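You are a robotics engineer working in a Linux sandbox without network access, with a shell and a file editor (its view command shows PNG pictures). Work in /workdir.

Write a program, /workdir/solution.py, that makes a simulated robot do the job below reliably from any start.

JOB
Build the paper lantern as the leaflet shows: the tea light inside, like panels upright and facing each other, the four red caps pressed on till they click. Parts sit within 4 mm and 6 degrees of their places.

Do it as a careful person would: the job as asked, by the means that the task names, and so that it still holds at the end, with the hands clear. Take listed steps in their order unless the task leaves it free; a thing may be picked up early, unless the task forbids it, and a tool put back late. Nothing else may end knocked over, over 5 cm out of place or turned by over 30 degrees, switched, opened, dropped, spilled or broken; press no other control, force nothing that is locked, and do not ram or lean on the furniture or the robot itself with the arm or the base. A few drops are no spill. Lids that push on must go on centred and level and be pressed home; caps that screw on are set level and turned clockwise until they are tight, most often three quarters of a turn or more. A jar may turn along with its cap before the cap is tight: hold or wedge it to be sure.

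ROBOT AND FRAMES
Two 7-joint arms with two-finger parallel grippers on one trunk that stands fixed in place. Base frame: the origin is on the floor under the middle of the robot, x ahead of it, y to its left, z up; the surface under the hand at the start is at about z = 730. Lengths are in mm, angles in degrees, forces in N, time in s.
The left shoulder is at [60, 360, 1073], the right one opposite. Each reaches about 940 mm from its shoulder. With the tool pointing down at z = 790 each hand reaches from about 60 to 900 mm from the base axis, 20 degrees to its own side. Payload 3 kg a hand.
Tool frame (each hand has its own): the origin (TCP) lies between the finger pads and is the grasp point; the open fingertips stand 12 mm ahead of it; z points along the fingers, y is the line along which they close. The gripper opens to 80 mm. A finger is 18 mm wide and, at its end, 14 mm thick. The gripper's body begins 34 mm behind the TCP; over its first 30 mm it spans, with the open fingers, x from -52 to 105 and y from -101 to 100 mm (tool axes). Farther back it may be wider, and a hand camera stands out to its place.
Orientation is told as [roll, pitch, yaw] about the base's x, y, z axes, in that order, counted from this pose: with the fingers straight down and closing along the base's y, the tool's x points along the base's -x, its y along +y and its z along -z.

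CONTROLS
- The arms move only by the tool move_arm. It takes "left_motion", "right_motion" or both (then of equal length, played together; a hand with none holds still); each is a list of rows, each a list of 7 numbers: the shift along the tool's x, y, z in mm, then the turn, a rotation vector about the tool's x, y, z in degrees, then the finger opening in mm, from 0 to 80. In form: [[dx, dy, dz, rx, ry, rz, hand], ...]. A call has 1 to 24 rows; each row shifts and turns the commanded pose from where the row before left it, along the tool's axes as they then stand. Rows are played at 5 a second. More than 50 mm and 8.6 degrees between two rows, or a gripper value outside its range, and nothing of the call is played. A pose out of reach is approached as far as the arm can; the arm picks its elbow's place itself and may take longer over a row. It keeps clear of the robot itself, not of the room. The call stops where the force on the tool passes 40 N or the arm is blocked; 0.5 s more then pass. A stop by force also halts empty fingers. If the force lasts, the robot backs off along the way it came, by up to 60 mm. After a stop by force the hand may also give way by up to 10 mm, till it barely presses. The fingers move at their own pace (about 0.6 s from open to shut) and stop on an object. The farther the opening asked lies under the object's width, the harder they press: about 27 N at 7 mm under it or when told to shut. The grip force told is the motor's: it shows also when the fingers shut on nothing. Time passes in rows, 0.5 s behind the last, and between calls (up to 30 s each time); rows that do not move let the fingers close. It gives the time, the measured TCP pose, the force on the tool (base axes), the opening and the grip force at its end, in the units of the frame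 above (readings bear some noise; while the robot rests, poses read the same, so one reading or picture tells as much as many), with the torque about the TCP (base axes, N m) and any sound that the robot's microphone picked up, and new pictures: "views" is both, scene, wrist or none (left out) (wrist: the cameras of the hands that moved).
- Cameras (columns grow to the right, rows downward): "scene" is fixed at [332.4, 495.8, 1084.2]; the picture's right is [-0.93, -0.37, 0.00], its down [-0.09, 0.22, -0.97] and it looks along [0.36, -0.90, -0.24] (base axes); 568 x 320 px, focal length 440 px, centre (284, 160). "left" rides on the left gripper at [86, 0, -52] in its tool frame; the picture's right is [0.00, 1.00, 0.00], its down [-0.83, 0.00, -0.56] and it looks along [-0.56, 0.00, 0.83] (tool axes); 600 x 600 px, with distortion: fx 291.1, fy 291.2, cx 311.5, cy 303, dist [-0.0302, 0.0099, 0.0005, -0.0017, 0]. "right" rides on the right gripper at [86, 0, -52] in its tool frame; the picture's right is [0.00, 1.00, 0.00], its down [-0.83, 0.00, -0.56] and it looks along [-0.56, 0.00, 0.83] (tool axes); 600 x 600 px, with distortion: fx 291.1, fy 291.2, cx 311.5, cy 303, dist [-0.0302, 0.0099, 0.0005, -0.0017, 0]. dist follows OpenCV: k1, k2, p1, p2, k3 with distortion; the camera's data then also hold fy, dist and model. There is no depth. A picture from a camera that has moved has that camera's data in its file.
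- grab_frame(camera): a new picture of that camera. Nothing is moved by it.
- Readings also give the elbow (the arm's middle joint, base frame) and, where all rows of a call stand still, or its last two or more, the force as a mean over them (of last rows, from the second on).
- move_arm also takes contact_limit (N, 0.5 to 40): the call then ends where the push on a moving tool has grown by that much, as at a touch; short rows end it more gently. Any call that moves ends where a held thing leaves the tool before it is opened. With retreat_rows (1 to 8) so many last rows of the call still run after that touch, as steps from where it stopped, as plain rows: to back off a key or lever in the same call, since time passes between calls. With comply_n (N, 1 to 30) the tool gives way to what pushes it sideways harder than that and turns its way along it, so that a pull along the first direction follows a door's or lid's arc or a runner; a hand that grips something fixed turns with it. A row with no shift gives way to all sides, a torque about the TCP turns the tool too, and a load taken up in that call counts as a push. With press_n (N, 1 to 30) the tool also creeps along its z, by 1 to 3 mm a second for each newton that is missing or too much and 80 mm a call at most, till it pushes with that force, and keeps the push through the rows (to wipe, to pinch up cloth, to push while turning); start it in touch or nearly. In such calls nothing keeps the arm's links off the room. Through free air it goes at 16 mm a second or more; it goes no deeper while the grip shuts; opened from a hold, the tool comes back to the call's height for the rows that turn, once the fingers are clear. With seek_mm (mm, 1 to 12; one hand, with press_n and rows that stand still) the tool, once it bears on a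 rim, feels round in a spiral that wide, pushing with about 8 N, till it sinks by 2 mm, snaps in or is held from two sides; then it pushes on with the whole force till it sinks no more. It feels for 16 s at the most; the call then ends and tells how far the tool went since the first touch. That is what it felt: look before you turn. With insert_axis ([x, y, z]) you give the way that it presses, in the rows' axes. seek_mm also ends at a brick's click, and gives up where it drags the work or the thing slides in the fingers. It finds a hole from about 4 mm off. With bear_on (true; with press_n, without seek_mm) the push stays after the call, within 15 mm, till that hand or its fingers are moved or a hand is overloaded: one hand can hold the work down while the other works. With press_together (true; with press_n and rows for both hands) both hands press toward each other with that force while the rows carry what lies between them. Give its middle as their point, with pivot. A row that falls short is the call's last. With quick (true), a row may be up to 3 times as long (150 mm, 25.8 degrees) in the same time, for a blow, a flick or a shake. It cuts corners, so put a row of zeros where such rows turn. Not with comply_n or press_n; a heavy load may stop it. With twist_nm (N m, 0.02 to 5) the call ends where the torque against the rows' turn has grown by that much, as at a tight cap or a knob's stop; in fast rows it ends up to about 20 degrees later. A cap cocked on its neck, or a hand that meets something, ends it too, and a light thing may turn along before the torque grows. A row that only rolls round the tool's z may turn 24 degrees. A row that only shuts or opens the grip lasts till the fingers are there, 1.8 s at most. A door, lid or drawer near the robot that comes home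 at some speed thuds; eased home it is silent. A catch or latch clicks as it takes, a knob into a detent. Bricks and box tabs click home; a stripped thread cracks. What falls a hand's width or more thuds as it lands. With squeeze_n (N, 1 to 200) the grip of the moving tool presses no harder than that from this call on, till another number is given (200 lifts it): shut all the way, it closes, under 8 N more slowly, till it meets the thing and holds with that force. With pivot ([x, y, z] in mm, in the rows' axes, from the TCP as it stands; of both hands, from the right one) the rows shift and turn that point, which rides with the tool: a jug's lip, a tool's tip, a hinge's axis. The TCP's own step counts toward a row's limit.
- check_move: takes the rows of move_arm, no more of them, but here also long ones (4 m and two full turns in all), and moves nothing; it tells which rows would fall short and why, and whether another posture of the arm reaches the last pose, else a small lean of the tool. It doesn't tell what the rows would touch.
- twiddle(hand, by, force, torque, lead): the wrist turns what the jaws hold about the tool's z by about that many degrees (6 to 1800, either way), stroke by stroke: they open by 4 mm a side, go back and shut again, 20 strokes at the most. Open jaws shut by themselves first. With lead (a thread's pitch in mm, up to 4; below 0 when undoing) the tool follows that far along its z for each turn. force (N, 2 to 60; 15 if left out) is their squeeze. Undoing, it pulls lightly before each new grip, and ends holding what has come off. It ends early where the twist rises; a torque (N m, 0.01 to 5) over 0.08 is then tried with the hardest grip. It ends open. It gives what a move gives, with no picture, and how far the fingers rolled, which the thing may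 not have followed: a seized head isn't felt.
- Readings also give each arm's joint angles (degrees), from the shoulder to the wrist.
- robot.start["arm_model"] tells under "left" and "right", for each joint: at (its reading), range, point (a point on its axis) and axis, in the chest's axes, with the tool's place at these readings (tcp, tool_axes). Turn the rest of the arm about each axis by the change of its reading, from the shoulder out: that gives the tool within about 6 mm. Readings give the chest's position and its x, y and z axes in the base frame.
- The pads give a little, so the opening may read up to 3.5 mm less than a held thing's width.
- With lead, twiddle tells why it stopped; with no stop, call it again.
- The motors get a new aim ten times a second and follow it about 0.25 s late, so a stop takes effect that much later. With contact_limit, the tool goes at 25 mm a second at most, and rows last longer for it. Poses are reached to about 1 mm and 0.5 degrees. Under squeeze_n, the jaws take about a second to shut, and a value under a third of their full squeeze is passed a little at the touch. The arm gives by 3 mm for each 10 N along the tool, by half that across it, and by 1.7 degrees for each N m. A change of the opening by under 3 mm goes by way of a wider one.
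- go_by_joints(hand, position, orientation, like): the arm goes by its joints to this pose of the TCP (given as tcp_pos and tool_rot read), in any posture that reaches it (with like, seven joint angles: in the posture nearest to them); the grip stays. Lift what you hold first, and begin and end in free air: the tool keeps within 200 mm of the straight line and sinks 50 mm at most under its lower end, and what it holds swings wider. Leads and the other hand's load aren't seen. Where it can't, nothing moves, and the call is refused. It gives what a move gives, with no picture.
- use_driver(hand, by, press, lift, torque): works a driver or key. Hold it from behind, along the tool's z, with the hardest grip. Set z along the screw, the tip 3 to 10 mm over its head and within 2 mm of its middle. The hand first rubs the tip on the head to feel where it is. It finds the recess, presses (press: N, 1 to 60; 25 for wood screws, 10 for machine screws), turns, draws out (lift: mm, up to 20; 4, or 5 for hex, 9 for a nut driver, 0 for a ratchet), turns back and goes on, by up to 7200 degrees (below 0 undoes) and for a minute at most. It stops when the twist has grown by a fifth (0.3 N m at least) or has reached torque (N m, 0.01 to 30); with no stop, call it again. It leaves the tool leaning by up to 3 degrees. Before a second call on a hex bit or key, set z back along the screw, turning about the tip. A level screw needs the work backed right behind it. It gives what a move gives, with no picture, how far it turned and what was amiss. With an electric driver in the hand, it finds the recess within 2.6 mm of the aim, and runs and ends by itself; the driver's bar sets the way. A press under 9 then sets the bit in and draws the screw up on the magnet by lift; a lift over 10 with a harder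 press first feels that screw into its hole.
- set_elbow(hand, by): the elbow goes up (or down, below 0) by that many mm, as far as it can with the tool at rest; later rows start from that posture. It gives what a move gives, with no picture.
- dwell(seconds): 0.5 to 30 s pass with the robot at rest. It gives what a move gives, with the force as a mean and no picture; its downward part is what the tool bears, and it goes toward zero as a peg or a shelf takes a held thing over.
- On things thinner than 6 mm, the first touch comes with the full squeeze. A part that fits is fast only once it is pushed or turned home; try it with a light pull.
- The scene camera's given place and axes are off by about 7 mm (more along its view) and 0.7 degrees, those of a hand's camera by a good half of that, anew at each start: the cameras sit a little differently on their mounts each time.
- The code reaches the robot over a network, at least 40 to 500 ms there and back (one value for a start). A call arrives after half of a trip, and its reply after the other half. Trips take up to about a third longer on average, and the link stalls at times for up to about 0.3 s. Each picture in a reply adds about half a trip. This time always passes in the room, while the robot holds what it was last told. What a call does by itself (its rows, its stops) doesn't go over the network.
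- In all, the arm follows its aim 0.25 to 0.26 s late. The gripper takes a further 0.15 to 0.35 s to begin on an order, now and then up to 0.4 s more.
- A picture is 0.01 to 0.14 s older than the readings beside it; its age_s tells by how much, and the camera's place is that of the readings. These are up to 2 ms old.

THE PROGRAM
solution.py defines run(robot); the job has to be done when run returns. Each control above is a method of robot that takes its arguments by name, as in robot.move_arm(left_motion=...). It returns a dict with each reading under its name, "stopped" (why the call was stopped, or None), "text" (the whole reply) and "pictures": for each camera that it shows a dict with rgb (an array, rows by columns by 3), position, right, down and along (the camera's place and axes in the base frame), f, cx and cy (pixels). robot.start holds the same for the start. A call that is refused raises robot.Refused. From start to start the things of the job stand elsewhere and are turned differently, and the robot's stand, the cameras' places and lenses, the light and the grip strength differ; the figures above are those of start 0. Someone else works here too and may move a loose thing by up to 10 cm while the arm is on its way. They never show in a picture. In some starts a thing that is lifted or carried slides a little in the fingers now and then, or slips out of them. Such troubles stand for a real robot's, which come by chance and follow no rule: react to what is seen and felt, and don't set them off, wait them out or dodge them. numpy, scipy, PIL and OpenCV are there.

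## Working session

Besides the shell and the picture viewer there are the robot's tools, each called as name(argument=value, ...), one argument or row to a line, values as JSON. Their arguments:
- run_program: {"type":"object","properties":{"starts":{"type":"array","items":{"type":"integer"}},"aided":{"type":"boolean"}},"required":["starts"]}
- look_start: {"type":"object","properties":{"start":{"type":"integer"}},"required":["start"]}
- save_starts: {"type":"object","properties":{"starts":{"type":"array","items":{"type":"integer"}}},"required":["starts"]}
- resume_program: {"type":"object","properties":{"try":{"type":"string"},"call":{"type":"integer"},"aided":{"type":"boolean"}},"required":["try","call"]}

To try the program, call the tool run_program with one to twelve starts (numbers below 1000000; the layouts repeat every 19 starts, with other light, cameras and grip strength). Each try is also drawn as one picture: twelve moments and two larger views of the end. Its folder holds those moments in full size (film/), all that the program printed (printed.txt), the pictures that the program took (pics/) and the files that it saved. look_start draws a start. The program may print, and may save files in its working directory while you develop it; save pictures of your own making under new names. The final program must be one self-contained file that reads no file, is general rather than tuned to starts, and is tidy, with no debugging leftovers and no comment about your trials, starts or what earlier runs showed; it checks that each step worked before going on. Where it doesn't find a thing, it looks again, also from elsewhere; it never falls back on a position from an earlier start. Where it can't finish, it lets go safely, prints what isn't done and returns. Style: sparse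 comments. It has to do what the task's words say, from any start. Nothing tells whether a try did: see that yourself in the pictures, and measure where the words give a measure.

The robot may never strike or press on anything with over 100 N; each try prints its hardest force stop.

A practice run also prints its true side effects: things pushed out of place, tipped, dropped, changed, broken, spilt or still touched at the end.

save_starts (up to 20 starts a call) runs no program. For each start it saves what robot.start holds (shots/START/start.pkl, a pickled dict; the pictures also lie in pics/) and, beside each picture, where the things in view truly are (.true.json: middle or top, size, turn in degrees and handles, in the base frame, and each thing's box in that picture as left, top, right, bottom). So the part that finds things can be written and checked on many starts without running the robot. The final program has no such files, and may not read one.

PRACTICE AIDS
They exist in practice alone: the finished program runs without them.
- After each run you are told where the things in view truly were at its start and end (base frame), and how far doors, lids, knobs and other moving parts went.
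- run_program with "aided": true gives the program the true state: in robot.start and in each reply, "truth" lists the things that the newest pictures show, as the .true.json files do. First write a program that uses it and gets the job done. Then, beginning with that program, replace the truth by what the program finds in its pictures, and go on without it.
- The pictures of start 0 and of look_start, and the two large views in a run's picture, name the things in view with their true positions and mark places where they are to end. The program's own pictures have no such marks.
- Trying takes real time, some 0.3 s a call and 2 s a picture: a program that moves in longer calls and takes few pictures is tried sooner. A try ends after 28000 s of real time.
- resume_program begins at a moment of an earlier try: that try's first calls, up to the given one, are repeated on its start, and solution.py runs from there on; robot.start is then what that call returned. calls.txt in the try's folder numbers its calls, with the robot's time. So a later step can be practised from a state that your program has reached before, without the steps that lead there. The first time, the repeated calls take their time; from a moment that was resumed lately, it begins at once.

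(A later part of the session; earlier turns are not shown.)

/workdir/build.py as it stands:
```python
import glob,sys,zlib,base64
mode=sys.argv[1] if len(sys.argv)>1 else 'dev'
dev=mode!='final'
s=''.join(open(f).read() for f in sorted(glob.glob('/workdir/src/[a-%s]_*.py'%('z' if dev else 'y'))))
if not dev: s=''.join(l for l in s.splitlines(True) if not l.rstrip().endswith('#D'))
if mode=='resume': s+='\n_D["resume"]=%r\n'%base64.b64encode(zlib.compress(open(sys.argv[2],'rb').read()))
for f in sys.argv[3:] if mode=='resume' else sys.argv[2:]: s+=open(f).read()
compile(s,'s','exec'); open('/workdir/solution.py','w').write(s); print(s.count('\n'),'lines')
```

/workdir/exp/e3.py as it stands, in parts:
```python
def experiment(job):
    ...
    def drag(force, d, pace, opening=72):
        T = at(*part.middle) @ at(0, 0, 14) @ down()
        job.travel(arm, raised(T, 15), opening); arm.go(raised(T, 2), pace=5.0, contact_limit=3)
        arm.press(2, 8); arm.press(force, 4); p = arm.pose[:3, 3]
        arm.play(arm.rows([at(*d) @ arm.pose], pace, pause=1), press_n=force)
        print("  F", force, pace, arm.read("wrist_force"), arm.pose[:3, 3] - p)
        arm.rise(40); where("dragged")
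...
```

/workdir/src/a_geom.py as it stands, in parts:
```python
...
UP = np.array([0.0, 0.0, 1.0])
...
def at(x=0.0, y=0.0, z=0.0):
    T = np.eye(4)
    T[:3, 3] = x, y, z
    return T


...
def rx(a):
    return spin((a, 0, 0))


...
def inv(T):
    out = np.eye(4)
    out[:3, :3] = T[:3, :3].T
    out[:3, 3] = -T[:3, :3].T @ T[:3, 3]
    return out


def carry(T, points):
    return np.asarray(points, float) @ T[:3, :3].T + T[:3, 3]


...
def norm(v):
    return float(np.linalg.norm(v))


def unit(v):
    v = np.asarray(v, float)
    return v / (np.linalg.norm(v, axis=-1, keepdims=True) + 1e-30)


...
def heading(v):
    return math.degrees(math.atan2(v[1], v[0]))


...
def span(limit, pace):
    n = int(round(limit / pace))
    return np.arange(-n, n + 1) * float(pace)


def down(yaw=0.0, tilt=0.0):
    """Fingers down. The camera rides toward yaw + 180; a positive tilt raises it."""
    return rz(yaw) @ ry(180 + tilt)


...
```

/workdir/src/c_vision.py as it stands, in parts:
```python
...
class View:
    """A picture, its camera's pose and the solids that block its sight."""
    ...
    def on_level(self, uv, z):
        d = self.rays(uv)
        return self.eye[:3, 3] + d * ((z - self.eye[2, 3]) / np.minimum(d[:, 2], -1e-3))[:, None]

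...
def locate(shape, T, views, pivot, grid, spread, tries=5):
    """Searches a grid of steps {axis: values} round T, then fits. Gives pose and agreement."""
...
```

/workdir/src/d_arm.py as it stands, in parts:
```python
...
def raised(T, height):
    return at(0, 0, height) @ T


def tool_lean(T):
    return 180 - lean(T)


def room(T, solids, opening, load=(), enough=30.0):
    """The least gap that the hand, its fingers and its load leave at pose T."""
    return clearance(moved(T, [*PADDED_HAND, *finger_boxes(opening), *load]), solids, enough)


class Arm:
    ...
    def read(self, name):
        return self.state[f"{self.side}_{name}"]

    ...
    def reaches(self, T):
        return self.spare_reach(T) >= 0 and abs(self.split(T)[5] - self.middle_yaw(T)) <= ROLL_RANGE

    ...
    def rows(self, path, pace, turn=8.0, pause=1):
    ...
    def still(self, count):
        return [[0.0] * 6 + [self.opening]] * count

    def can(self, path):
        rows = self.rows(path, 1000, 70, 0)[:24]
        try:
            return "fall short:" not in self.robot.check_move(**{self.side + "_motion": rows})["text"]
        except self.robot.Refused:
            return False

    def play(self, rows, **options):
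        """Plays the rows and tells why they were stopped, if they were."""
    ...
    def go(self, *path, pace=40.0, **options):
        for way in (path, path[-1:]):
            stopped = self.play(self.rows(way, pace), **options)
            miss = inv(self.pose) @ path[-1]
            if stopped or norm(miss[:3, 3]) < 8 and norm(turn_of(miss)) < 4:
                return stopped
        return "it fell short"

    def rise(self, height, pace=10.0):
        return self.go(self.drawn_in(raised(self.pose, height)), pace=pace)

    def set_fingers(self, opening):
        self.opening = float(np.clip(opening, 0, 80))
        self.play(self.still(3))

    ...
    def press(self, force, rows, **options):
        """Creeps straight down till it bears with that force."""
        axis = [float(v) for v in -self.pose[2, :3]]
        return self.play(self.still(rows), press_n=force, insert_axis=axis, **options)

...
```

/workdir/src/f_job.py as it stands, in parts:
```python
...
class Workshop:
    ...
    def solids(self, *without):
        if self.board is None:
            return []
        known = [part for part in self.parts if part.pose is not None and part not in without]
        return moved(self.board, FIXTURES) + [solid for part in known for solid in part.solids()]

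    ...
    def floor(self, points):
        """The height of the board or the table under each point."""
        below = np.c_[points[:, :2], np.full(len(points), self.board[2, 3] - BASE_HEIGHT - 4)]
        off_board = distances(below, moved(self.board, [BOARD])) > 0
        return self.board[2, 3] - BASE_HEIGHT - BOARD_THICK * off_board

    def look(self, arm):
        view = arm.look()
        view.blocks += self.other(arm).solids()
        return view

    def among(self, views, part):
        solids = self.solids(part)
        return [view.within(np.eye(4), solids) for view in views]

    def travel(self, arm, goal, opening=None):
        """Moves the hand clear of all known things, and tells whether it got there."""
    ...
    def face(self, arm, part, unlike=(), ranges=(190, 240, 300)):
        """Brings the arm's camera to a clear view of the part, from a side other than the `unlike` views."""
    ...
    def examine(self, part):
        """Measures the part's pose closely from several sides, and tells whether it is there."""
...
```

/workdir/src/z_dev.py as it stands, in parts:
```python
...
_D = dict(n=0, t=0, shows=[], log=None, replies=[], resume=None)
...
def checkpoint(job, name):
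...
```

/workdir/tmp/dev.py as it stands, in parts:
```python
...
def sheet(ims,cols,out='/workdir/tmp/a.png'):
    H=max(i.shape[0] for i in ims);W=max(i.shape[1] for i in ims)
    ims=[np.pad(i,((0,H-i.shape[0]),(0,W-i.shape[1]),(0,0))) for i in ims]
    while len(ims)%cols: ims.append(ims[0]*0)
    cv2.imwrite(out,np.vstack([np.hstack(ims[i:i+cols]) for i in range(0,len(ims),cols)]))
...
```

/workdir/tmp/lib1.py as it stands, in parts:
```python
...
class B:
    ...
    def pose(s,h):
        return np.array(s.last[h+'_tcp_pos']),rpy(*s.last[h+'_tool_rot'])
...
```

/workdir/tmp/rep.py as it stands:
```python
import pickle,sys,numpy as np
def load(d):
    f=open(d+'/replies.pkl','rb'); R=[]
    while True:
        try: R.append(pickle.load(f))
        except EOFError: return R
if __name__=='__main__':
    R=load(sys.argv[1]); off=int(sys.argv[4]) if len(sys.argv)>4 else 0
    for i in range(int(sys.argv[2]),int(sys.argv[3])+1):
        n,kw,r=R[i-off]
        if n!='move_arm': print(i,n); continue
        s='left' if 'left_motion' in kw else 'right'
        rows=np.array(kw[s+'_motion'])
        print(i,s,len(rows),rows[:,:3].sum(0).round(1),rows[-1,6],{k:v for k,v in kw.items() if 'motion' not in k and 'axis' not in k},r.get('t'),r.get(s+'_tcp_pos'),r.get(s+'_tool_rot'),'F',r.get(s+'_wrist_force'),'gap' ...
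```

```bash
cd /workdir && ls runs/012_start25 runs/012_start25/film | head -40; cat shots/25/*/000_scene.true.json 2>/dev/null | head -c 600; ls shots shots/0 shots/0/pics | head -50; cat tmp/dev.py tmp/mont.py
```

```text
runs/012_start25:
calls.txt
check_0270.pkl
film
film.png
fit_0216_001.jpg
fit_0216_002.jpg
log.txt
pics
printed.txt
replies.pkl
solution.py

runs/012_start25/film:
00_329s.png
01_347s.png
02_347s.png
03_365s.png
04_365s.png
05_385s.png
06_385s.png
07_405s.png
08_405s.png
09_429s.png
10_429s.png
11_429s.png
shots:
0
1
10
11
12
13
14
15
16
17
18
2
3
4
5
6
7
8
9

shots/0:
pics
start.pkl

shots/0/pics:
000_left.json
000_left.png
000_left.true.json
000_right.json
000_right.png
000_right.true.json
000_scene.json
000_scene.png
000_scene.true.json
import sys,glob,pickle,json,time
src=''.join(open(f).read() for f in sorted(glob.glob('/workdir/src/[a-y]_*.py')))
exec(compile(src,'sol','exec'),globals())
np.set_printoptions(precision=2,suppress=True,linewidth=160)
MOUNT={}
def toolpose(st,h):
    T=at(*st[h+'_tcp_pos']); T[:3,:3]=Rotation.from_euler('xyz',st[h+'_tool_rot'],degrees=True).as_matrix()@np.diag([-1.,1,-1]); return T
def oldview(f,off=np.eye(4),blocks=()):
    d=pickle.load(open(f,'rb')); h,p=list(d['pictures'].items())[0]
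    if 'state' in d:
        tool=toolpose(d['state'],h); gap=d['state'][h+'_finger_gap']
    else:
        tool=camera_pose(p)@inv(at(86.9,0,-52.1)@ry(-34.2)@rz(90)); gap=80
    v=View(p,off,np.zeros(2),moved(tool,finger_boxes(gap)+PALM)+list(blocks)); v.tool=tool; v.truth=d.get('truth'); return v
def draw(view,items,half=None,sc=2,label='',size=None):
    im=view.rgb[:,:,::-1].astype(np.uint8); UV=[]
    for sh,T in items:
        UV.append(view.project(carry(T,sh.points[outline(sh,T,view)])))
    A=np.vstack(UV) if sum(map(len,UV)) else np.array([[0,0],[599,599]])
    c=(A.min(0)+A.max(0))/2
    if half is None: half=(A.max(0)-A.min(0)).max()/2+15
    if size: sc=size/(2*half)
    n=size or int(2*half*sc)
    M=np.array([[-sc,0,n/2+sc*c[0]],[0,-sc,n/2+sc*c[1]]])
    im=cv2.warpAffine(im,M,(n,n),flags=cv2.INTER_CUBIC); im=(255*(im/255.)**.75).astype(np.uint8)
    for uv in UV:
        for q in uv@M[:,:2].T+M[:,2]: cv2.circle(im,(int(q[0]*16),int(q[1]*16)),14,(0,255,0),-1,cv2.LINE_AA,4)
    cv2.putText(im,label,(3,14),0,.45,(0,255,255),1)
    return im
def sheet(ims,cols,out='/workdir/tmp/a.png'):
    H=max(i.shape[0] for i in ims);W=max(i.shape[1] for i in ims)
    ims=[np.pad(i,((0,H-i.shape[0]),(0,W-i.shape[1]),(0,0))) for i in ims]
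    while len(ims)%cols: ims.append(ims[0]*0)
    cv2.imwrite(out,np.vstack([np.hstack(ims[i:i+cols]) for i in range(0,len(ims),cols)]))
def six(T): return np.r_[T[:3,3],turn_of(T)]
sys.path.insert(0,'/workdir/tmp')
from rep import load as load_replies
import os
def note(*a): pass
def show(*a): pass
def checkpoint(*a): pass
def run_state(d,call=None):
    fs=sorted(glob.glob(d+'/check_*.pkl'))
    if call is not None: fs=[f for f in fs if int(f[-8:-4])<=call] or fs[:1]
    return pickle.load(open(fs[-1],'rb'))
_z=open('/workdir/src/z_dev.py').read()
exec(_z[_z.index('def restore'):_z.index('class _Tap')])
def run_job(d,call=None): return restore(run_state(d,call),None)
def run_view(d,call,job,R=None,off=0):
    R=R or load_replies(d); n,kw,r=R[call-off]; side=kw['camera']; p=dict(r['pictures'][side])
    fs=sorted((f for f in glob.glob(f'{d}/pics/*.png') if '/000_' not in f),key=lambda f:int(f.split('/')[-1].split('_')[0]))
    total=sum(x[0]=='grab_frame' for x in R)
    p['rgb']=cv2.imread(fs[len(fs)-total+sum(x[0]=='grab_frame' for x in R[:call-off])])[:,:,::-1]
    arm=getattr(job,side); tool=camera_pose(p)@inv(arm.mount)
    gap=next(x[2][side+'_finger_gap'] for x in R[call-off::-1] if side+'_finger_gap' in x[2])
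    v=View(p,arm.offset,arm.tint,moved(tool,PALM+finger_boxes(float(np.clip(gap,0,80))))); v.tool=tool; return v
import sys,cv2,numpy as np,pickle
# usage: mont.py out cols scale rot files...
out,cols,sc,rot=sys.argv[1],int(sys.argv[2]),float(sys.argv[3]),int(sys.argv[4])
ims=[]
for f in sys.argv[5:]:
    crop=None
    if '@' in f: f,c=f.split('@'); crop=[int(v) for v in c.split(',')]
    if f.endswith('.pkl'):
        d=pickle.load(open(f,'rb')); im=list(d['pictures'].values())[0]['rgb'][:,:,::-1].copy()
    else: im=cv2.imread(f)
    if crop: im=im[crop[1]:crop[3],crop[0]:crop[2]]
    if rot: im=im[::-1,::-1]
    im=cv2.resize(np.ascontiguousarray(im),None,fx=sc,fy=sc,interpolation=cv2.INTER_CUBIC if sc>1 else cv2.INTER_AREA)
    cv2.putText(im,f.split('/')[-1],(3,14),0,0.45,(0,255,0),1)
    ims.append(im)
H=max(i.shape[0] for i in ims);W=max(i.shape[1] for i in ims)
ims=[np.pad(i,((0,H-i.shape[0]),(0,W-i.shape[1]),(0,0))) for i in ims]
while len(ims)%cols: ims.append(ims[0]*0)
cv2.imwrite(out,np.vstack([np.hstack(ims[i:i+cols]) for i in range(0,len(ims),cols)]))
```

View /workdir/start0/pics/000_right.png

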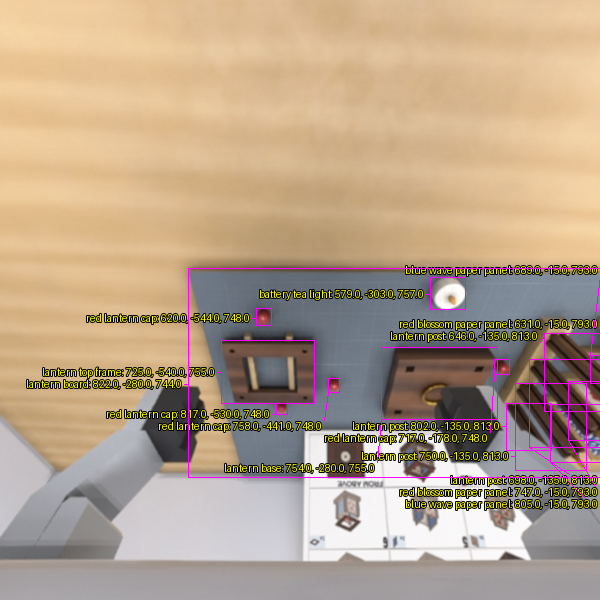

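View /workdir/start0/pics/000_scene.png

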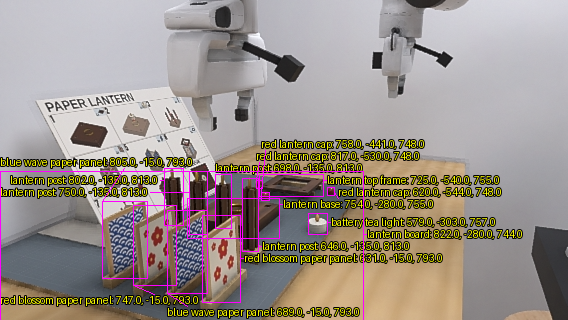

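```bash
cd /workdir && cat > tmp/t16.py <<'E'
exec(open('/workdir/tmp/dev.py').read())
ims=[]
for s in (0,3,7,12,15,18):
    st=pickle.load(open(f'/workdir/shots/{s}/start.pkl','rb'))
    v=View(st['pictures']['scene'],np.eye(4),np.zeros(2),[])
    tr=json.load(open(f'/workdir/shots/{s}/pics/000_right.true.json'))
    tr=tr if isinstance(tr,list) else tr.get('things',tr)
    b=[t for t in tr if 'base' in t['name']]
    rgb=v.rgb; wood=(np.log(rgb[...,0]+5)-np.log(rgb[...,2]+5)>0.3)&(rgb[...,1]>110)
    pts=[]
    for r in (200,240,280,310):
        c=np.flatnonzero(wood[r]); 
        if len(c): pts.append((c.max(),r))
    print(s,v.on_level(pts,730)[:,:2].round(0).tolist(),[ (k,b[0][k]) for k in b[0] if k in('middle','turn','top')] if b else None)
    ims.append(st['pictures']['scene']['rgb'][:,:,::-1])
sheet(ims,2)
E
python3 tmp/t16.py
```

```text
0 [[305.0, -631.0], [306.0, -372.0], [305.0, -205.0], [306.0, -113.0]] []
3 [[756.0, -873.0], [656.0, -880.0], [560.0, -887.0], [491.0, -892.0]] []
7 [[458.0, -217.0], [504.0, -373.0], [1037.0, -655.0], [1014.0, -719.0]] None
12 [[547.0, -231.0], [547.0, -360.0], [1073.0, -587.0], [1078.0, -660.0]] []
15 [[514.0, -79.0], [514.0, -228.0], [1019.0, -612.0], [954.0, -652.0]] []
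18 [[572.0, -150.0], [567.0, -283.0], [1112.0, -575.0], [1072.0, -635.0]] []
```

View /workdir/tmp/a.png

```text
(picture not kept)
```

```bash
cd /workdir && cat > exp/e4.py <<'E'

def experiment(job):
    arm = job.right; B = job.board
    part = job.panels[0]
    def where(tag):
        job.face(arm, part, ranges=(200,)); v = [job.look(arm)]
        part.pose, q = locate(part.shape, part.pose, job.among(v, part), at(*part.middle), {0: span(30, 2), 1: span(30, 2), 5: span(12, 2)}, (5, 5, 0.3, 0.3, 0.3, 6))
        print(tag, round(q, 2), carry(inv(B), part.middle), round(heading((inv(B) @ part.pose)[:3, 2]), 1))
    job.examine(part); where("start")
    def drag(force, d, pace, opening=60):
        T = at(*part.middle - d / 2 + 8 * unit(d)) @ at(0, 0, 14) @ down(heading(B[:3, 0]))
        print("  travel", job.travel(arm, raised(T, 15), opening)); arm.go(raised(T, 2), pace=5.0, contact_limit=3)
        arm.press(2, 8); arm.press(force, 4); p = arm.pose[:3, 3]
        arm.play(arm.rows([at(*d) @ arm.pose], pace, pause=1), press_n=force)
        arm.rise(40); where("dragged")
    for _ in range(3):
        x = carry(inv(B), carry(part.pose, (0, 0, 109)))[0]
        if x > -212:
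            drag(4, -B[:3, 0] * min(45, (x + 218) * 2), 3.0)
    def tool(P, n, theta, g, s):
        return at(*P) @ down(heading(s * n) - 90) @ rx(-s * theta) @ at(0, s * g / 2, -12)
    n = unit(-part.pose[:3, 2] * (1, 1, 0)); e = carry(part.pose, (0, 0, 109)) - 2 * UP
    s = next(s for s in (1, -1) if arm.reaches(tool(e, n, 30, 60, s)) and arm.can([tool(e + 30 * UP, n, 30, 60, s)]))
    print("s", s, "e", e)
    P = e - 40 * n
    job.travel(arm, tool(P + 30 * UP, n, 3, 60, s), 60)
    for theta in (3, 15, 25, 35):
        arm.go(tool(P + 12 * UP, n, theta, 60, s), pace=10.0)
        arm.go(tool(P + (14 * math.sin(math.radians(theta)) - 8) * UP, n, theta, 60, s), pace=3.0, contact_limit=2)
        arm.press(2, 12)
        print(theta, "inner tip over board", carry(arm.pose, (0, -s * 30, 12))[2] - e[2], arm.read("wrist_force"), tool_lean(arm.pose))
        arm.rise(15)
    arm.rise(40)
    checkpoint(job, ""); print(_D["n"])
E
python3 build.py resume tmp/c207.pkl exp/e4.py
```

```text
1834 lines
```

resume_program(
  try="010_start25",
  call=207,
)

```text
start 25: the program ran to its end; ended at 429 s after 57 calls; force stops 0; side effects: none; picture: runs/013_start25/film.png
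truly, at the start (base frame, mm): battery tea light middle [517.0, 126.0, 757.0], turned -123.0 degrees; lantern post middle [597.0, -35.0, 813.0], turned -90.0 degrees; lantern post middle [649.0, -35.0, 813.0], turned -90.0 degrees; lantern post middle [701.0, -35.0, 813.0], turned -90.0 degrees; lantern post middle [753.0, -35.0, 813.0], turned -90.0 degrees; red blossom paper panel middle [581.0, 85.0, 793.0], turned -90.0 degrees; red blossom paper panel middle [697.0, 85.0, 793.0], turned -90.0 degrees; blue wave paper panel middle [639.0, 85.0, 793.0], turned -90.0 degrees; blue wave paper panel middle [755.0, 85.0, 793.0], turned -90.0 degrees; lantern top frame middle [675.0, -440.0, 755.0], turned -90.0 degrees; red lantern cap middle [460.0, -162.0, 739.0], turned 4.0 degrees; red lantern cap middle [548.0, -433.0, 748.0], turned 103.0 degrees; red lantern cap middle [652.0, -287.0, 748.0], turned -80.0 degrees; red lantern cap middle [537.0, -166.0, 748.0], turned 25.0 degrees; lantern base middle [705.0, -180.0, 755.0], turned -90.0 degrees; lantern board middle [772.0, -180.0, 744.0], turned -90.0 degrees
truly, at the end (base frame, mm): battery tea light middle [705.0, -179.0, 783.0], turned -123.0 degrees; lantern post middle [653.0, -128.0, 819.0], turned 0.0 degrees; lantern post middle [757.0, -128.0, 819.0], turned -90.0 degrees; lantern post middle [653.0, -232.0, 819.0], turned -90.0 degrees; lantern post middle [757.0, -232.0, 819.0], turned -90.0 degrees; red blossom paper panel middle [540.0, -256.0, 741.0], turned -90.0 degrees; red blossom paper panel middle [697.0, 85.0, 793.0], turned -90.0 degrees; blue wave paper panel middle [639.0, 85.0, 793.0], turned -90.0 degrees; blue wave paper panel middle [755.0, 85.0, 793.0], turned -90.0 degrees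; lantern top frame middle [675.0, -440.0, 755.0], turned -90.0 degrees; red lantern cap middle [460.0, -162.0, 739.0], turned 4.0 degrees; red lantern cap middle [548.0, -433.0, 748.0], turned 103.0 degrees; red lantern cap middle [652.0, -287.0, 748.0], turned -80.0 degrees; red lantern cap middle [537.0, -166.0, 748.0], turned 25.0 degrees
start 0.95 [-141.45  -76.38  -24.14] -179.8
  travel True
dragged 0.89 [-156.35  -76.44  -24.44] -179.8
  travel True
dragged 0.91 [-163.3   -76.15  -24.61] -180.0
s 1 e [ 487.59 -256.08  738.22]
3 inner tip over board 1.6282253158003641 [0.3, -0.7, 1.7] 3.201560494544367
15 inner tip over board -4.290422751905567 [0.5, 0.5, 2.4] 14.600335017264456
25 inner tip over board -2.1700665849018606 [-0.3, -1.1, 2.8] 25.000187142830043
35 inner tip over board 8.144810108473848 [-0.1, -0.1, -0.1] 27.916476873953457
262
undone ['the blossom panels', 'the wave panels', 'the top frame', 'the caps']
```

```bash
cd /workdir && tail -12 runs/013_start25/log.txt | cut -c1-300; python3 - <<'E'
import sys; sys.path.insert(0,'/workdir/tmp')
from rep import load
import pickle
R=load('runs/013_start25')
for n,kw,r in R[-14:]:
    if n=='move_arm': print(r['right_tcp_pos'],r['right_tool_rot'],r['right_joint angles'],r['right_elbow'],r['stopped'])
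st=pickle.load(open('shots/0/start.pkl','rb')); print(st['arm_model']['right']['range'])
E
```

```text
216 343s search blossom panel (564.2 -256.2 740.8) (1.0 0.0 -0.0) 0.80 [[0.80 90] [0.80 90] [0.80 90] [0.80 90] [0.80 90]]
216 343s cover 0.98
216 343s top 0.02 0.93
245 392s   reply: stopped in row 6 (right hand): the force on the tool changed by as much as was asked; the commanded pose now lies on the row's line, as far along as the tool got
249 400s   reply: stopped in row 7 (right hand): the force on the tool changed by as much as was asked; the commanded pose now lies on the row's line, as far along as the tool got
253 407s   reply: stopped in row 6 (right hand): the force on the tool changed by as much as was asked; the commanded pose now lies on the row's line, as far along as the tool got
256 413s   reply: right hand out of reach, approached as far as the arm can: row 2 (row 2: joint 6, 7 at its end (1 is at the shoulder); short by 3.0 mm and 5.0 degrees)
257 414s   reply: right hand out of reach, approached as far as the arm can: row 1 (row 1: joint 6, 7 at its end (1 is at the shoulder); short by 6.0 mm and 7.0 degrees)
258 415s   reply: right hand out of reach, approached as far as the arm can: row 1 (row 1: joint 6, 7 at its end (1 is at the shoulder); short by 3.0 mm and 1.0 degrees)
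259 416s   reply: right hand out of reach, approached as far as the arm can: row 2 (row 2: joint 6, 7 at its end (1 is at the shoulder); short by 3.0 mm and 1.0 degrees)
264 429s end; cpu 6.85
[471.7, -256.6, 768.2] [14.7, -0.1, -89.7] [25.0, 23.8, -6.6, 155.7, 9.6, -13.5, 99.4] [250.5, -281.6, 1327.6] None
[470.2, -257.1, 774.1] [24.9, -0.2, -89.6] [25.3, 27.4, -4.2, 158.7, 14.3, -30.1, 97.5] [258.5, -273.2, 1316.9] None
[471.3, -254.7, 759.7] [25.1, 0.1, -90.1] [24.5, 30.9, -3.3, 157.1, 14.0, -32.2, 98.7] [274.6, -268.5, 1301.2] stopped in row 6 (right hand): the force on the tool changed by as much as was asked; the commanded pose now lies on the row's line, as far along as the tool got
[471.1, -254.7, 759.6] [25.0, 0.1, -90.1] [24.5, 30.8, -3.2, 157.1, 14.1, -32.1, 98.6] [274.6, -268.5, 1301.2] None
[469.9, -254.4, 774.9] [25.2, 0.1, -90.1] [25.2, 27.5, -3.6, 158.6, 15.2, -30.4, 97.8] [258.5, -271.2, 1313.8] None
[470.6, -253.4, 777.3] [27.4, 0.0, -90.2] [45.5, 30.7, -26.2, 159.5, -3.0, -32.7, 118.4] [242.4, -224.9, 1305.6] None
[470.5, -253.5, 778.3] [27.8, -0.3, -90.2] [46.2, 30.8, -26.6, 159.6, -2.1, -33.0, 118.1] [242.7, -223.5, 1308.9] None
[471.3, -252.6, 778.1] [27.8, -0.3, -90.2] [46.3, 30.8, -26.5, 159.5, -2.0, -32.9, 118.1] [242.7, -223.5, 1308.9] None
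[471.9, -251.7, 778.1] [28.2, -0.6, -90.7] [47.4, 31.2, -26.8, 159.4, -0.6, -32.9, 118.1] [242.0, -218.4, 1308.2] None
[472.9, -252.1, 771.0] [27.9, -1.0, -90.7] [47.0, 32.7, -26.2, 158.5, -0.5, -33.0, 118.3] [249.2, -212.5, 1302.3] None
[472.0, -253.3, 785.9] [27.9, -1.0, -90.7] [45.8, 28.6, -24.8, 160.0, 2.9, -31.1, 113.9] [235.2, -228.9, 1315.3] None
[472.2, -252.6, 825.2] [27.9, -0.9, -90.5] [48.3, 18.7, -25.9, 162.7, 10.7, -25.1, 105.0] [201.0, -253.9, 1347.2] None
[408.0, -430.1, 1071.3] [0.1, -0.3, 0.0] [128.0, 43.4, -143.6, 150.7, 26.2, 68.5, -34.0] [-3.8, -198.1, 1347.4] None
[[-164.0, 164.0], [-99.0, 99.0], [-164.0, 164.0], [6.0, 174.0], [-164.0, 164.0], [-33.0, 179.0], [-209.0, 119.0]]
```

```bash
cd /workdir && cat > exp/e5.py <<'E'

def experiment(job):
    arm = job.right; B = job.board
    part = job.panels[0]
    arm.opening = 60.0; arm.play(arm.still(1))
    def tool(P, n, theta, g, s):
        return at(*P) @ down(heading(s * n) - 90) @ rx(-s * theta) @ at(0, s * g / 2, -12)
    n = unit(-part.pose[:3, 2] * (1, 1, 0)); e = carry(part.pose, (0, 0, 109)) - 2 * UP; s = 1
    def tip(): return carry(arm.pose, (0, -s * arm.opening / 2, 12))
    def tell(tag):
        print(tag, (tip() - e) @ n, (tip() - e)[2], arm.read("wrist_force"), round(tool_lean(arm.pose), 1), arm.read("joint angles")[5], arm.gap); arm.look()
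    d = (e - tip()) @ n + 5
    arm.play(arm.rows([at(*d * n) @ arm.pose], 4.0), press_n=2, insert_axis=[float(v) for v in -arm.pose[2, :3]])
    tell("under")
    P0 = tip(); L = 109; z = tool(P0, n, 25, 60, s)[:3, 2]
    def P(phi, deep=0):
        a = math.radians(phi)
        return P0 + n * (L * (1 - math.cos(a)) + 0.6 * min(phi, 33)) + UP * L * math.sin(a) + deep * z
    for phis in ((2, 5, 10), (15, 20, 25, 30), (35, 40, 45, 52)):
        arm.play(arm.rows([tool(P(phi), n, 25, 60, s) for phi in phis], 4.0, pause=0)); tell(phis[-1])
    arm.play(arm.rows([tool(P(55, 7), n, 25, 60, s), tool(P(60, 13), n, 25, 60, s), tool(P(65, 16), n, 25, 60, s)], 4.0, pause=0)); tell("deep")
    for g in (45, 30, 15):
        arm.opening = float(g); arm.go(tool(P(65, 16), n, 25, g, s), pace=4.0)
    tell("narrow")
    arm.go(tool(P(65, 16), n, 25, 4, s), pace=4.0); arm.set_fingers(0); tell("shut")
    arm.rise(40); tell("up")
    job.stand_down = lambda: 0
E
python3 build.py resume runs/013_start25/check_0262.pkl exp/e5.py
```

```text
1827 lines
```

resume_program(
  try="013_start25",
  call=254,
)

```text
start 25: the program ran to its end; ended at 436 s after 20 calls; force stops 0; side effects: none; picture: runs/014_start25/film.png
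truly, at the start (base frame, mm): battery tea light middle [517.0, 126.0, 757.0], turned -123.0 degrees; lantern post middle [597.0, -35.0, 813.0], turned -90.0 degrees; lantern post middle [649.0, -35.0, 813.0], turned -90.0 degrees; lantern post middle [701.0, -35.0, 813.0], turned -90.0 degrees; lantern post middle [753.0, -35.0, 813.0], turned -90.0 degrees; red blossom paper panel middle [581.0, 85.0, 793.0], turned -90.0 degrees; red blossom paper panel middle [697.0, 85.0, 793.0], turned -90.0 degrees; blue wave paper panel middle [639.0, 85.0, 793.0], turned -90.0 degrees; blue wave paper panel middle [755.0, 85.0, 793.0], turned -90.0 degrees; lantern top frame middle [675.0, -440.0, 755.0], turned -90.0 degrees; red lantern cap middle [460.0, -162.0, 739.0], turned 4.0 degrees; red lantern cap middle [548.0, -433.0, 748.0], turned 103.0 degrees; red lantern cap middle [652.0, -287.0, 748.0], turned -80.0 degrees; red lantern cap middle [537.0, -166.0, 748.0], turned 25.0 degrees; lantern base middle [705.0, -180.0, 755.0], turned -90.0 degrees; lantern board middle [772.0, -180.0, 744.0], turned -90.0 degrees
truly, at the end (base frame, mm): battery tea light middle [705.0, -179.0, 783.0], turned -123.0 degrees; lantern post middle [653.0, -128.0, 819.0], turned 0.0 degrees; lantern post middle [757.0, -128.0, 819.0], turned -90.0 degrees; lantern post middle [653.0, -232.0, 819.0], turned -90.0 degrees; lantern post middle [757.0, -232.0, 819.0], turned -90.0 degrees; red blossom paper panel middle [551.0, -256.0, 741.0], turned -90.0 degrees; red blossom paper panel middle [697.0, 85.0, 793.0], turned -90.0 degrees; blue wave paper panel middle [639.0, 85.0, 793.0], turned -90.0 degrees; blue wave paper panel middle [755.0, 85.0, 793.0], turned -90.0 degrees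; lantern top frame middle [675.0, -440.0, 755.0], turned -90.0 degrees; red lantern cap middle [548.0, -433.0, 748.0], turned 103.0 degrees; red lantern cap middle [652.0, -287.0, 748.0], turned -80.0 degrees; red lantern cap middle [537.0, -166.0, 748.0], turned 25.0 degrees; lantern base middle [705.0, -180.0, 755.0], turned -90.0 degrees; lantern board middle [772.0, -180.0, 744.0], turned -90.0 degrees; lantern leaflet middle [938.0, -180.0, 872.0], turned -90.0 degrees
under 5.439728947057143 -1.9086334999956307 [0.7, -1.0, 0.4] 25.1 -26.8 60.2
10 13.282970507222402 16.25287145258676 [0.7, 0.4, -0.5] 25.2 -23.7 60.2
30 37.21761573720643 53.907389650088135 [-0.3, 0.4, 0.5] 24.8 -15.5 60.2
52 67.41853446374847 83.20756843625645 [-0.2, 0.1, 0.2] 24.8 -8.4 60.2
deep 94.73714736469219 82.79136650000441 [0.0, 0.1, -0.1] 25.1 -6.7 60.2
narrow 94.04219342071208 82.0328909215782 [0.0, -0.4, 0.0] 25.2 -10.0 15.1
shut 97.35216839394465 82.89087546010467 [1.0, -0.8, -0.7] 24.8 -10.0 0.2
up 95.5560108725434 123.09087546010471 [0.8, 0.1, -0.3] 24.8 -4.2 0.2
undone ['the blossom panels', 'the wave panels', 'the top frame', 'the caps']
```

```bash
cd /workdir && ls runs/014_start25/pics | tail -9 && python3 tmp/mont.py tmp/a.png 3 1.3 1 $(ls runs/014_start25/pics/*.png | tail -8 | head -3 | sed 's/$/@150,250,470,530/')
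```

```text
303_right.png
305_right.json
305_right.png
309_right.json
309_right.png
313_right.json
313_right.png
315_right.json
315_right.png
```

View /workdir/tmp/a.png

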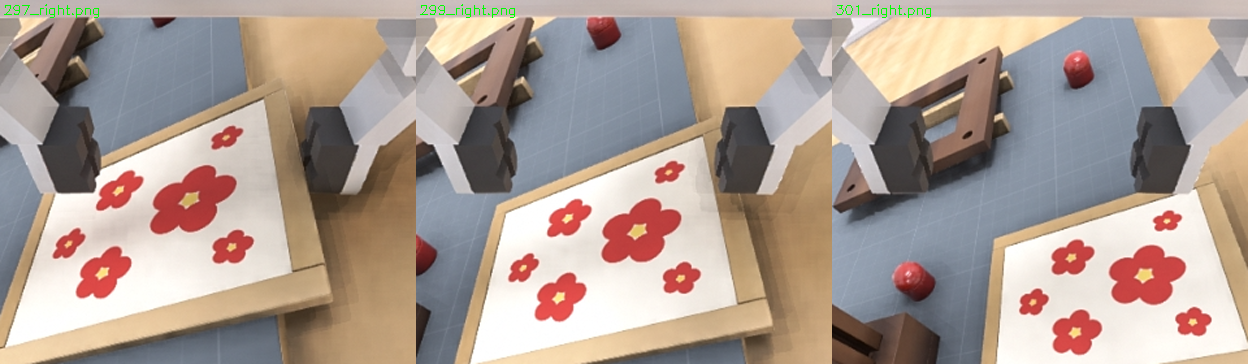

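```bash
cd /workdir && cat > exp/e6.py <<'E'

def experiment(job):
    arm = job.right; B = job.board; n = B[:3, 0]
    part = job.panels[0]
    arm.play(arm.still(1)); arm.rise(80)
    def where(tag):
        print(tag, job.examine(part), carry(inv(B), part.middle), (inv(B) @ part.pose)[:3, 2])
    far = carry(part.pose, (0, 0, 0))
    T = at(*far + 14 * n) @ at(0, 0, 11) @ down(heading(n))
    print(job.travel(arm, raised(T, 20), 44)); arm.go(raised(T, -3), pace=3.0, contact_limit=2); arm.press(2, 5)
    print(arm.play(arm.rows([at(*-112 * n) @ arm.pose], 4.0), press_n=2), arm.read("wrist_force"))
    arm.rise(60)
    part.pose = at(*-107 * n) @ at(0, 0, -9) @ part.pose
    where("pushed")
    checkpoint(job, ""); print(_D["n"])
    def tool(P, theta, g, s):
        return at(*P) @ down(heading(s * n) - 90) @ rx(-s * theta) @ at(0, s * g / 2, -12)
    e = carry(part.pose, (0, 0, 109)); e[2] = job.floor(e[None])[0]
    s = next(s for s in (-1, 1) if arm.reaches(tool(e, 7, 60, s)) and arm.can([tool(e + 30 * UP, 7, 60, s)]))
    g = 60
    def tip(): return carry(arm.pose, (0, -s * arm.opening / 2, 12))
    def tell(tag):
        print(tag, carry(inv(B), tip()), arm.read("wrist_force"), round(tool_lean(arm.pose), 1), arm.read("joint angles")[5:], arm.gap); arm.look()
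    def axis(v): return [float(a) for a in v @ arm.pose[:3, :3]]
    print("s", s, job.travel(arm, tool(e - 10 * n + 25 * UP, 7, g, s), g))
    arm.go(tool(e - 10 * n - 2 * UP, 7, g, s), pace=3.0, contact_limit=2); arm.press(2, 5); tell("down")
    P = tip(); ahead = -200 - 109 - carry(inv(B), P)[0]
    arm.play(arm.rows([at(*(ahead - 3) * n) @ arm.pose], 3.0), press_n=2, insert_axis=axis(-UP)); tell("slid")
    arm.play(arm.rows([at(0, 0, 0.5) @ arm.pose], 3.0) + arm.still(14), press_n=4, insert_axis=axis(n)); tell("wall")
    P0, L = tip(), 109
    def P(phi):
        a = math.radians(phi)
        return P0 + n * (L * (1 - math.cos(a)) - 2 * math.sin(a)) + UP * (L * math.sin(a) + 2 * math.cos(a) - 2)
    for a, b in zip(range(0, 100, 10), range(10, 101, 10)):
        off = tip() - P(a); m = math.radians((a + b) / 2)
        arm.play(arm.rows([tool(P(phi) + off, 7 - 0.35 * phi, g, s) for phi in np.linspace(a, b, 7)[1:]], 5.0, pause=0), press_n=4, insert_axis=axis(n * math.cos(m) - UP * math.sin(m)))
        if b in (10, 30, 60, 90, 100): tell(b)
    job.stand_down = lambda: 0
E
python3 build.py resume runs/013_start25/check_0262.pkl exp/e6.py
```

```text
1838 lines
```

resume_program(
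  try="013_start25",
  call=254,
)

```text
start 25: the program ran to its end; ended at 484 s after 43 calls; force stops 0; side effects: lantern post is still touched; picture: runs/015_start25/film.png
truly, at the start (base frame, mm): battery tea light middle [517.0, 126.0, 757.0], turned -123.0 degrees; lantern post middle [597.0, -35.0, 813.0], turned -90.0 degrees; lantern post middle [649.0, -35.0, 813.0], turned -90.0 degrees; lantern post middle [701.0, -35.0, 813.0], turned -90.0 degrees; lantern post middle [753.0, -35.0, 813.0], turned -90.0 degrees; red blossom paper panel middle [581.0, 85.0, 793.0], turned -90.0 degrees; red blossom paper panel middle [697.0, 85.0, 793.0], turned -90.0 degrees; blue wave paper panel middle [639.0, 85.0, 793.0], turned -90.0 degrees; blue wave paper panel middle [755.0, 85.0, 793.0], turned -90.0 degrees; lantern top frame middle [675.0, -440.0, 755.0], turned -90.0 degrees; red lantern cap middle [460.0, -162.0, 739.0], turned 4.0 degrees; red lantern cap middle [548.0, -433.0, 748.0], turned 103.0 degrees; red lantern cap middle [652.0, -287.0, 748.0], turned -80.0 degrees; red lantern cap middle [537.0, -166.0, 748.0], turned 25.0 degrees; lantern base middle [705.0, -180.0, 755.0], turned -90.0 degrees; lantern board middle [772.0, -180.0, 744.0], turned -90.0 degrees
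truly, at the end (base frame, mm): battery tea light middle [761.0, -171.0, 783.0], turned -106.0 degrees; lantern post middle [795.0, -106.0, 819.0], turned -72.0 degrees; lantern post middle [827.0, -204.0, 819.0], turned -72.0 degrees; red blossom paper panel middle [543.0, -256.0, 741.0], turned -90.0 degrees; red blossom paper panel middle [698.0, 85.0, 793.0], turned -90.0 degrees; blue wave paper panel middle [640.0, 85.0, 793.0], turned -90.0 degrees; blue wave paper panel middle [756.0, 85.0, 793.0], turned -90.0 degrees; lantern top frame middle [675.0, -440.0, 755.0], turned -90.0 degrees; red lantern cap middle [460.0, -162.0, 739.0], turned 4.0 degrees; red lantern cap middle [548.0, -433.0, 748.0], turned 103.0 degrees; red lantern cap middle [652.0, -287.0, 748.0], turned -80.0 degrees; red lantern cap middle [537.0, -166.0, 748.0], turned 25.0 degrees; lantern base middle [762.0, -171.0, 755.0], turned -72.0 degrees; lantern board middle [772.0, -180.0, 744.0], turned -90.0 degrees; lantern leaflet middle [948.0, -177.0, 872.0], turned -89.0 degrees
True
None [-1.4, -0.5, 3.0]
pushed False [-270.3   -76.15  -33.61] [-1. -0.  0.]
280
s -1 True
down [-334.15  -75.98  -32.57] [-0.7, -0.3, 0.9] 7.2 [-12.4, -85.7] 60.0
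slid [-313.37  -75.54  -32.62] [-0.3, -0.1, 1.5] 7.1 [-9.9, -86.5] 60.0
wall [-292.55  -75.79  -32.57] [0.2, -0.4, 0.3] 7.2 [-7.4, -86.9] 60.0
10 [-283.05  -75.92  -14.71] [0.2, 0.4, 0.4] 3.7 [2.0, -86.8] 60.0
30 [-259.54  -74.61   15.8 ] [-0.2, 1.0, -0.2] 3.4 [19.2, -85.8] 60.0
60 [-209.87  -75.99   43.69] [-0.7, 0.6, -0.6] 13.6 [41.3, -85.8] 60.0
90 [-154.17  -75.95   56.65] [-5.0, -1.3, 5.8] 24.2 [62.2, -87.0] 60.0
100 [-135.5   -76.28   57.53] [-8.7, -3.0, 9.5] 26.3 [67.2, -87.6] 60.0
undone ['the blossom panels', 'the wave panels', 'the top frame', 'the caps']
```

```bash
cd /workdir && python3 tmp/rep.py runs/015_start25 263 272 262 | cut -c1-230; sed -n 1,8p runs/015_start25/log.txt | cut -c1-200
```

```text
263 right 1 [0. 0. 0.] 60.0 {} 411.4 [471.0, -254.8, 759.8] [25.0, 0.1, -90.1] F [0.0, -0.6, 3.0] gap 59.7 0.1  
264 right 9 [  0.1  33.8 -72.5] 60.0 {} 413.9 [471.5, -253.8, 838.6] [25.2, 0.1, -90.1] F [0.7, -0.4, -0.2] gap 60.2 0.1  
265 check_move
266 right 23 [-83.4 106.7 104. ] 44.0 {} 419.8 [608.0, -257.5, 772.7] [-0.1, -0.1, 0.2] F [0.6, 0.0, -0.6] gap 44.0 0.0  
267 right 10 [-2.6  1.8 24.7] 44.0 {'contact_limit': 2} 421.1 [609.4, -256.6, 768.0] [0.0, -0.2, 0.2] F [-0.1, -0.6, 0.9] gap 44.0 0.1 stopped in row 3 (right hand): the force on the tool changed 
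268 right 5 [0. 0. 0.] 44.0 {'press_n': 2} 422.8 [609.5, -256.6, 767.8] [0.0, -0.3, 0.2] F [0.0, 0.3, 1.7] gap 44.0 0.0  
269 right 24 [92.7  0.1 -0.5] 44.0 {'press_n': 2} 428.3 [516.2, -256.5, 755.5] [0.0, -0.1, 0.1] F [1.0, 0.4, 3.5] gap 43.7 0.1  
270 right 6 [19.3  0.  -0.1] 44.0 {'press_n': 2} 430.2 [495.2, -256.0, 755.2] [0.0, -0.1, 0.3] F [-1.4, -0.5, 3.0] gap 44.1 0.2  
271 right 7 [ -0.1   0.  -60. ] 44.0 {} 432.2 [496.4, -255.8, 814.5] [-0.1, -0.1, 0.2] F [0.2, -0.5, 0.0] gap 43.9 0.1  
272 check_move
267 421s   reply: stopped in row 3 (right hand): the force on the tool changed by as much as was asked; the commanded pose now lies on the row's line, as far along as the tool got
280 443s search blossom panel (429.7 -260.5 725.9) (-1.0 -0.0 -0.1) 0.45 [[0.45 94] [0.44 87] [0.33 131] [0.33 115] [0.33 65]]
280 443s cover -0.60
284 454s   reply: stopped in row 10 (right hand): the force on the tool changed by as much as was asked; the commanded pose now lies on the row's line, as far along as the tool got
305 483s end; cpu 4.97
```

```bash
cd /workdir && python3 - <<'E'
s=open('exp/e6.py').read()
s=s.replace('''    T = at(*far + 14 * n) @ at(0, 0, 11) @ down(heading(n))
    print(job.travel(arm, raised(T, 20), 44)); arm.go(raised(T, -3), pace=3.0, contact_limit=2); arm.press(2, 5)
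    print(arm.play(arm.rows([at(*-112 * n) @ arm.pose], 4.0), press_n=2), arm.read("wrist_force"))
''','''    far[2] = job.floor(far[None])[0]
    T = at(*far + 7 * n) @ down(heading(n), -14) @ at(9, 0, -12)
    T = max((at(*far + 7 * n) @ down(heading(n) + yaw, tilt) @ at(x, 0, -12) for yaw, tilt, x in ((0, -14, -9), (0, 14, -9), (180, 14, 9), (180, -14, 9))), key=lambda T: room(T, job.solids(part)[2:], 30))
    print("room", room(T, job.solids(part)[2:], 30), T[:3, 2], T[:3, 0])
    assert job.travel(arm, raised(T, 20), 30); arm.go(raised(T, -4), pace=3.0, contact_limit=2); arm.press(2, 5)
    print(arm.pose[:3, 3] - T[:3, 3]); assert abs(arm.pose[2, 3] - T[2, 3]) < 3.3
    print(arm.play(arm.rows([at(*-105 * n) @ arm.pose], 4.0), press_n=2, insert_axis=[float(v) for v in -arm.pose[2, :3]]), arm.read("wrist_force"))
''').replace('at(*-107 * n)','at(*-98 * n)').replace('''print(tag, job.examine(part), carry''','''assert job.examine(part); print(tag, carry''')
s=s.replace('tell("wall")','tell("wall"); assert carry(inv(B), tip())[0] < -304')
s=s.replace('''        if b in (10, 30, 60, 90, 100): tell(b)''','''        if b in (10, 30, 60, 90, 100): tell(b)
        assert norm(tip() - P(b)) < 9''').replace("    e = carry(part.pose, (0, 0, 109));","    part.pose = at(0, -70, 0) @ part.pose if 0 else part.pose\n    e = carry(part.pose, (0, 0, 109));").replace("range(0, 100, 10), range(10, 101, 10)","range(0, 70, 10), range(10, 71, 10)").replace("(10, 30, 60, 90, 100)","(10, 30, 50, 70)")
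open('exp/e6.py','w').write(s)
E
python3 build.py resume runs/013_start25/check_0262.pkl exp/e6.py
```

```text
1844 lines
```

resume_program(
  try="013_start25",
  call=254,
)

```text
start 25: the program ran to its end; ended at 472 s after 32 calls; force stops 0; side effects: none; picture: runs/016_start25/film.png
truly, at the start (base frame, mm): battery tea light middle [517.0, 126.0, 757.0], turned -123.0 degrees; lantern post middle [597.0, -35.0, 813.0], turned -90.0 degrees; lantern post middle [649.0, -35.0, 813.0], turned -90.0 degrees; lantern post middle [701.0, -35.0, 813.0], turned -90.0 degrees; lantern post middle [753.0, -35.0, 813.0], turned -90.0 degrees; red blossom paper panel middle [581.0, 85.0, 793.0], turned -90.0 degrees; red blossom paper panel middle [697.0, 85.0, 793.0], turned -90.0 degrees; blue wave paper panel middle [639.0, 85.0, 793.0], turned -90.0 degrees; blue wave paper panel middle [755.0, 85.0, 793.0], turned -90.0 degrees; lantern top frame middle [675.0, -440.0, 755.0], turned -90.0 degrees; red lantern cap middle [460.0, -162.0, 739.0], turned 4.0 degrees; red lantern cap middle [548.0, -433.0, 748.0], turned 103.0 degrees; red lantern cap middle [652.0, -287.0, 748.0], turned -80.0 degrees; red lantern cap middle [537.0, -166.0, 748.0], turned 25.0 degrees; lantern base middle [705.0, -180.0, 755.0], turned -90.0 degrees; lantern board middle [772.0, -180.0, 744.0], turned -90.0 degrees
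truly, at the end (base frame, mm): battery tea light middle [705.0, -179.0, 783.0], turned -123.0 degrees; lantern post middle [653.0, -128.0, 819.0], turned 0.0 degrees; lantern post middle [757.0, -128.0, 819.0], turned -90.0 degrees; lantern post middle [653.0, -232.0, 819.0], turned -90.0 degrees; lantern post middle [757.0, -232.0, 819.0], turned -90.0 degrees; red blossom paper panel middle [450.0, -259.0, 732.0], turned -90.0 degrees; red blossom paper panel middle [698.0, 85.0, 793.0], turned -90.0 degrees; blue wave paper panel middle [640.0, 85.0, 793.0], turned -90.0 degrees; blue wave paper panel middle [756.0, 85.0, 793.0], turned -90.0 degrees; lantern top frame middle [675.0, -440.0, 755.0], turned -90.0 degrees; red lantern cap middle [460.0, -162.0, 739.0], turned 4.0 degrees; red lantern cap middle [548.0, -433.0, 748.0], turned 103.0 degrees; red lantern cap middle [652.0, -287.0, 748.0], turned -80.0 degrees; red lantern cap middle [537.0, -166.0, 748.0], turned 25.0 degrees; lantern base middle [705.0, -180.0, 755.0], turned -90.0 degrees; lantern board middle [772.0, -180.0, 744.0], turned -90.0 degrees
room 2.2482571660923227 [ 0.24  0.   -0.97] [0.97 0.   0.24]
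[-0.92  0.53  0.78]
None [-0.2, 0.1, 0.2]
pushed [-255.25  -77.46  -33.07] [-1.    0.01  0.  ]
281
s -1 True
down [-320.47  -75.67  -32.72] [-0.3, -0.3, 2.8] 7.1 [-10.5, -69.4] 59.4
slid [-313.7   -75.69  -32.47] [-0.9, -1.0, 3.8] 7.0 [-9.6, -69.5] 59.4
wall [-309.43  -75.83  -32.42] [-4.8, -0.6, 1.3] 6.9 [-9.0, -69.6] 60.2
10 [-302.5   -75.72  -14.52] [0.5, 0.8, 0.2] 3.9 [-0.6, -70.1] 59.8
Traceback (most recent call last):
  File "solution.py", line 1788, in run
    globals().get("experiment", Builder.build)(job)
    ~~~~~~~~~~~~~~~~~~~~~~~~~~~~~~~~~~~~~~~~~~^^^^^
  File "solution.py", line 1843, in experiment
    assert norm(tip() - P(b)) < 9
           ^^^^^^^^^^^^^^^^^^^^^^
AssertionError
```

```bash
cd /workdir && python3 tmp/rep.py runs/016_start25 284 294 262 | cut -c1-230; python3 tmp/mont.py tmp/a.png 2 2.5 1 $(ls runs/016_start25/pics/*.png | tail -2 | sed 's/$/@280,330,480,480/')
```

```text
284 right 17 [ 0.  10.  76.5] 60.0 {} 457.2 [415.0, -256.7, 771.4] [-6.8, -0.2, 90.1] F [0.5, 0.3, -0.2] gap 59.4 0.1  
285 right 11 [ 0.4  4.4 27.8] 60.0 {'contact_limit': 2} 459.8 [413.2, -255.8, 747.7] [-7.2, 0.1, 90.1] F [0.9, 0.2, 0.5] gap 59.4 0.1 stopped in row 10 (right hand): the force on the tool change 
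286 right 5 [0. 0. 0.] 60.0 {'press_n': 2} 461.4 [413.2, -255.8, 747.6] [-7.1, 0.1, 90.1] F [-0.3, -0.3, 2.8] gap 59.4 0.1  
287 grab_frame
288 right 4 [-0.  -7.2  0.9] 60.0 {'press_n': 2} 463.1 [420.0, -255.8, 747.8] [-7.0, 0.1, 90.1] F [-0.9, -1.0, 3.8] gap 59.4 0.0  
289 grab_frame
290 right 16 [ 0.  -0.1 -0.5] 60.0 {'press_n': 4} 467.3 [424.3, -255.9, 747.8] [-6.9, 0.2, 90.1] F [-4.8, -0.6, 1.3] gap 60.2 1.9  
291 grab_frame
292 right 6 [ -0.   -3.8 -16.9] 60.0 {'press_n': 4} 469.4 [432.0, -255.8, 764.2] [-3.9, 0.1, 90.1] F [0.5, 0.8, 0.2] gap 59.8 0.1  
293 grab_frame
294 right 6 [ -0.   -6.1 -16.1] 60.0 {'press_n': 4} 471.5 [443.3, -255.8, 778.7] [0.2, 0.0, 90.3] F [-0.4, 0.4, -0.3] gap 59.8 0.0  
```

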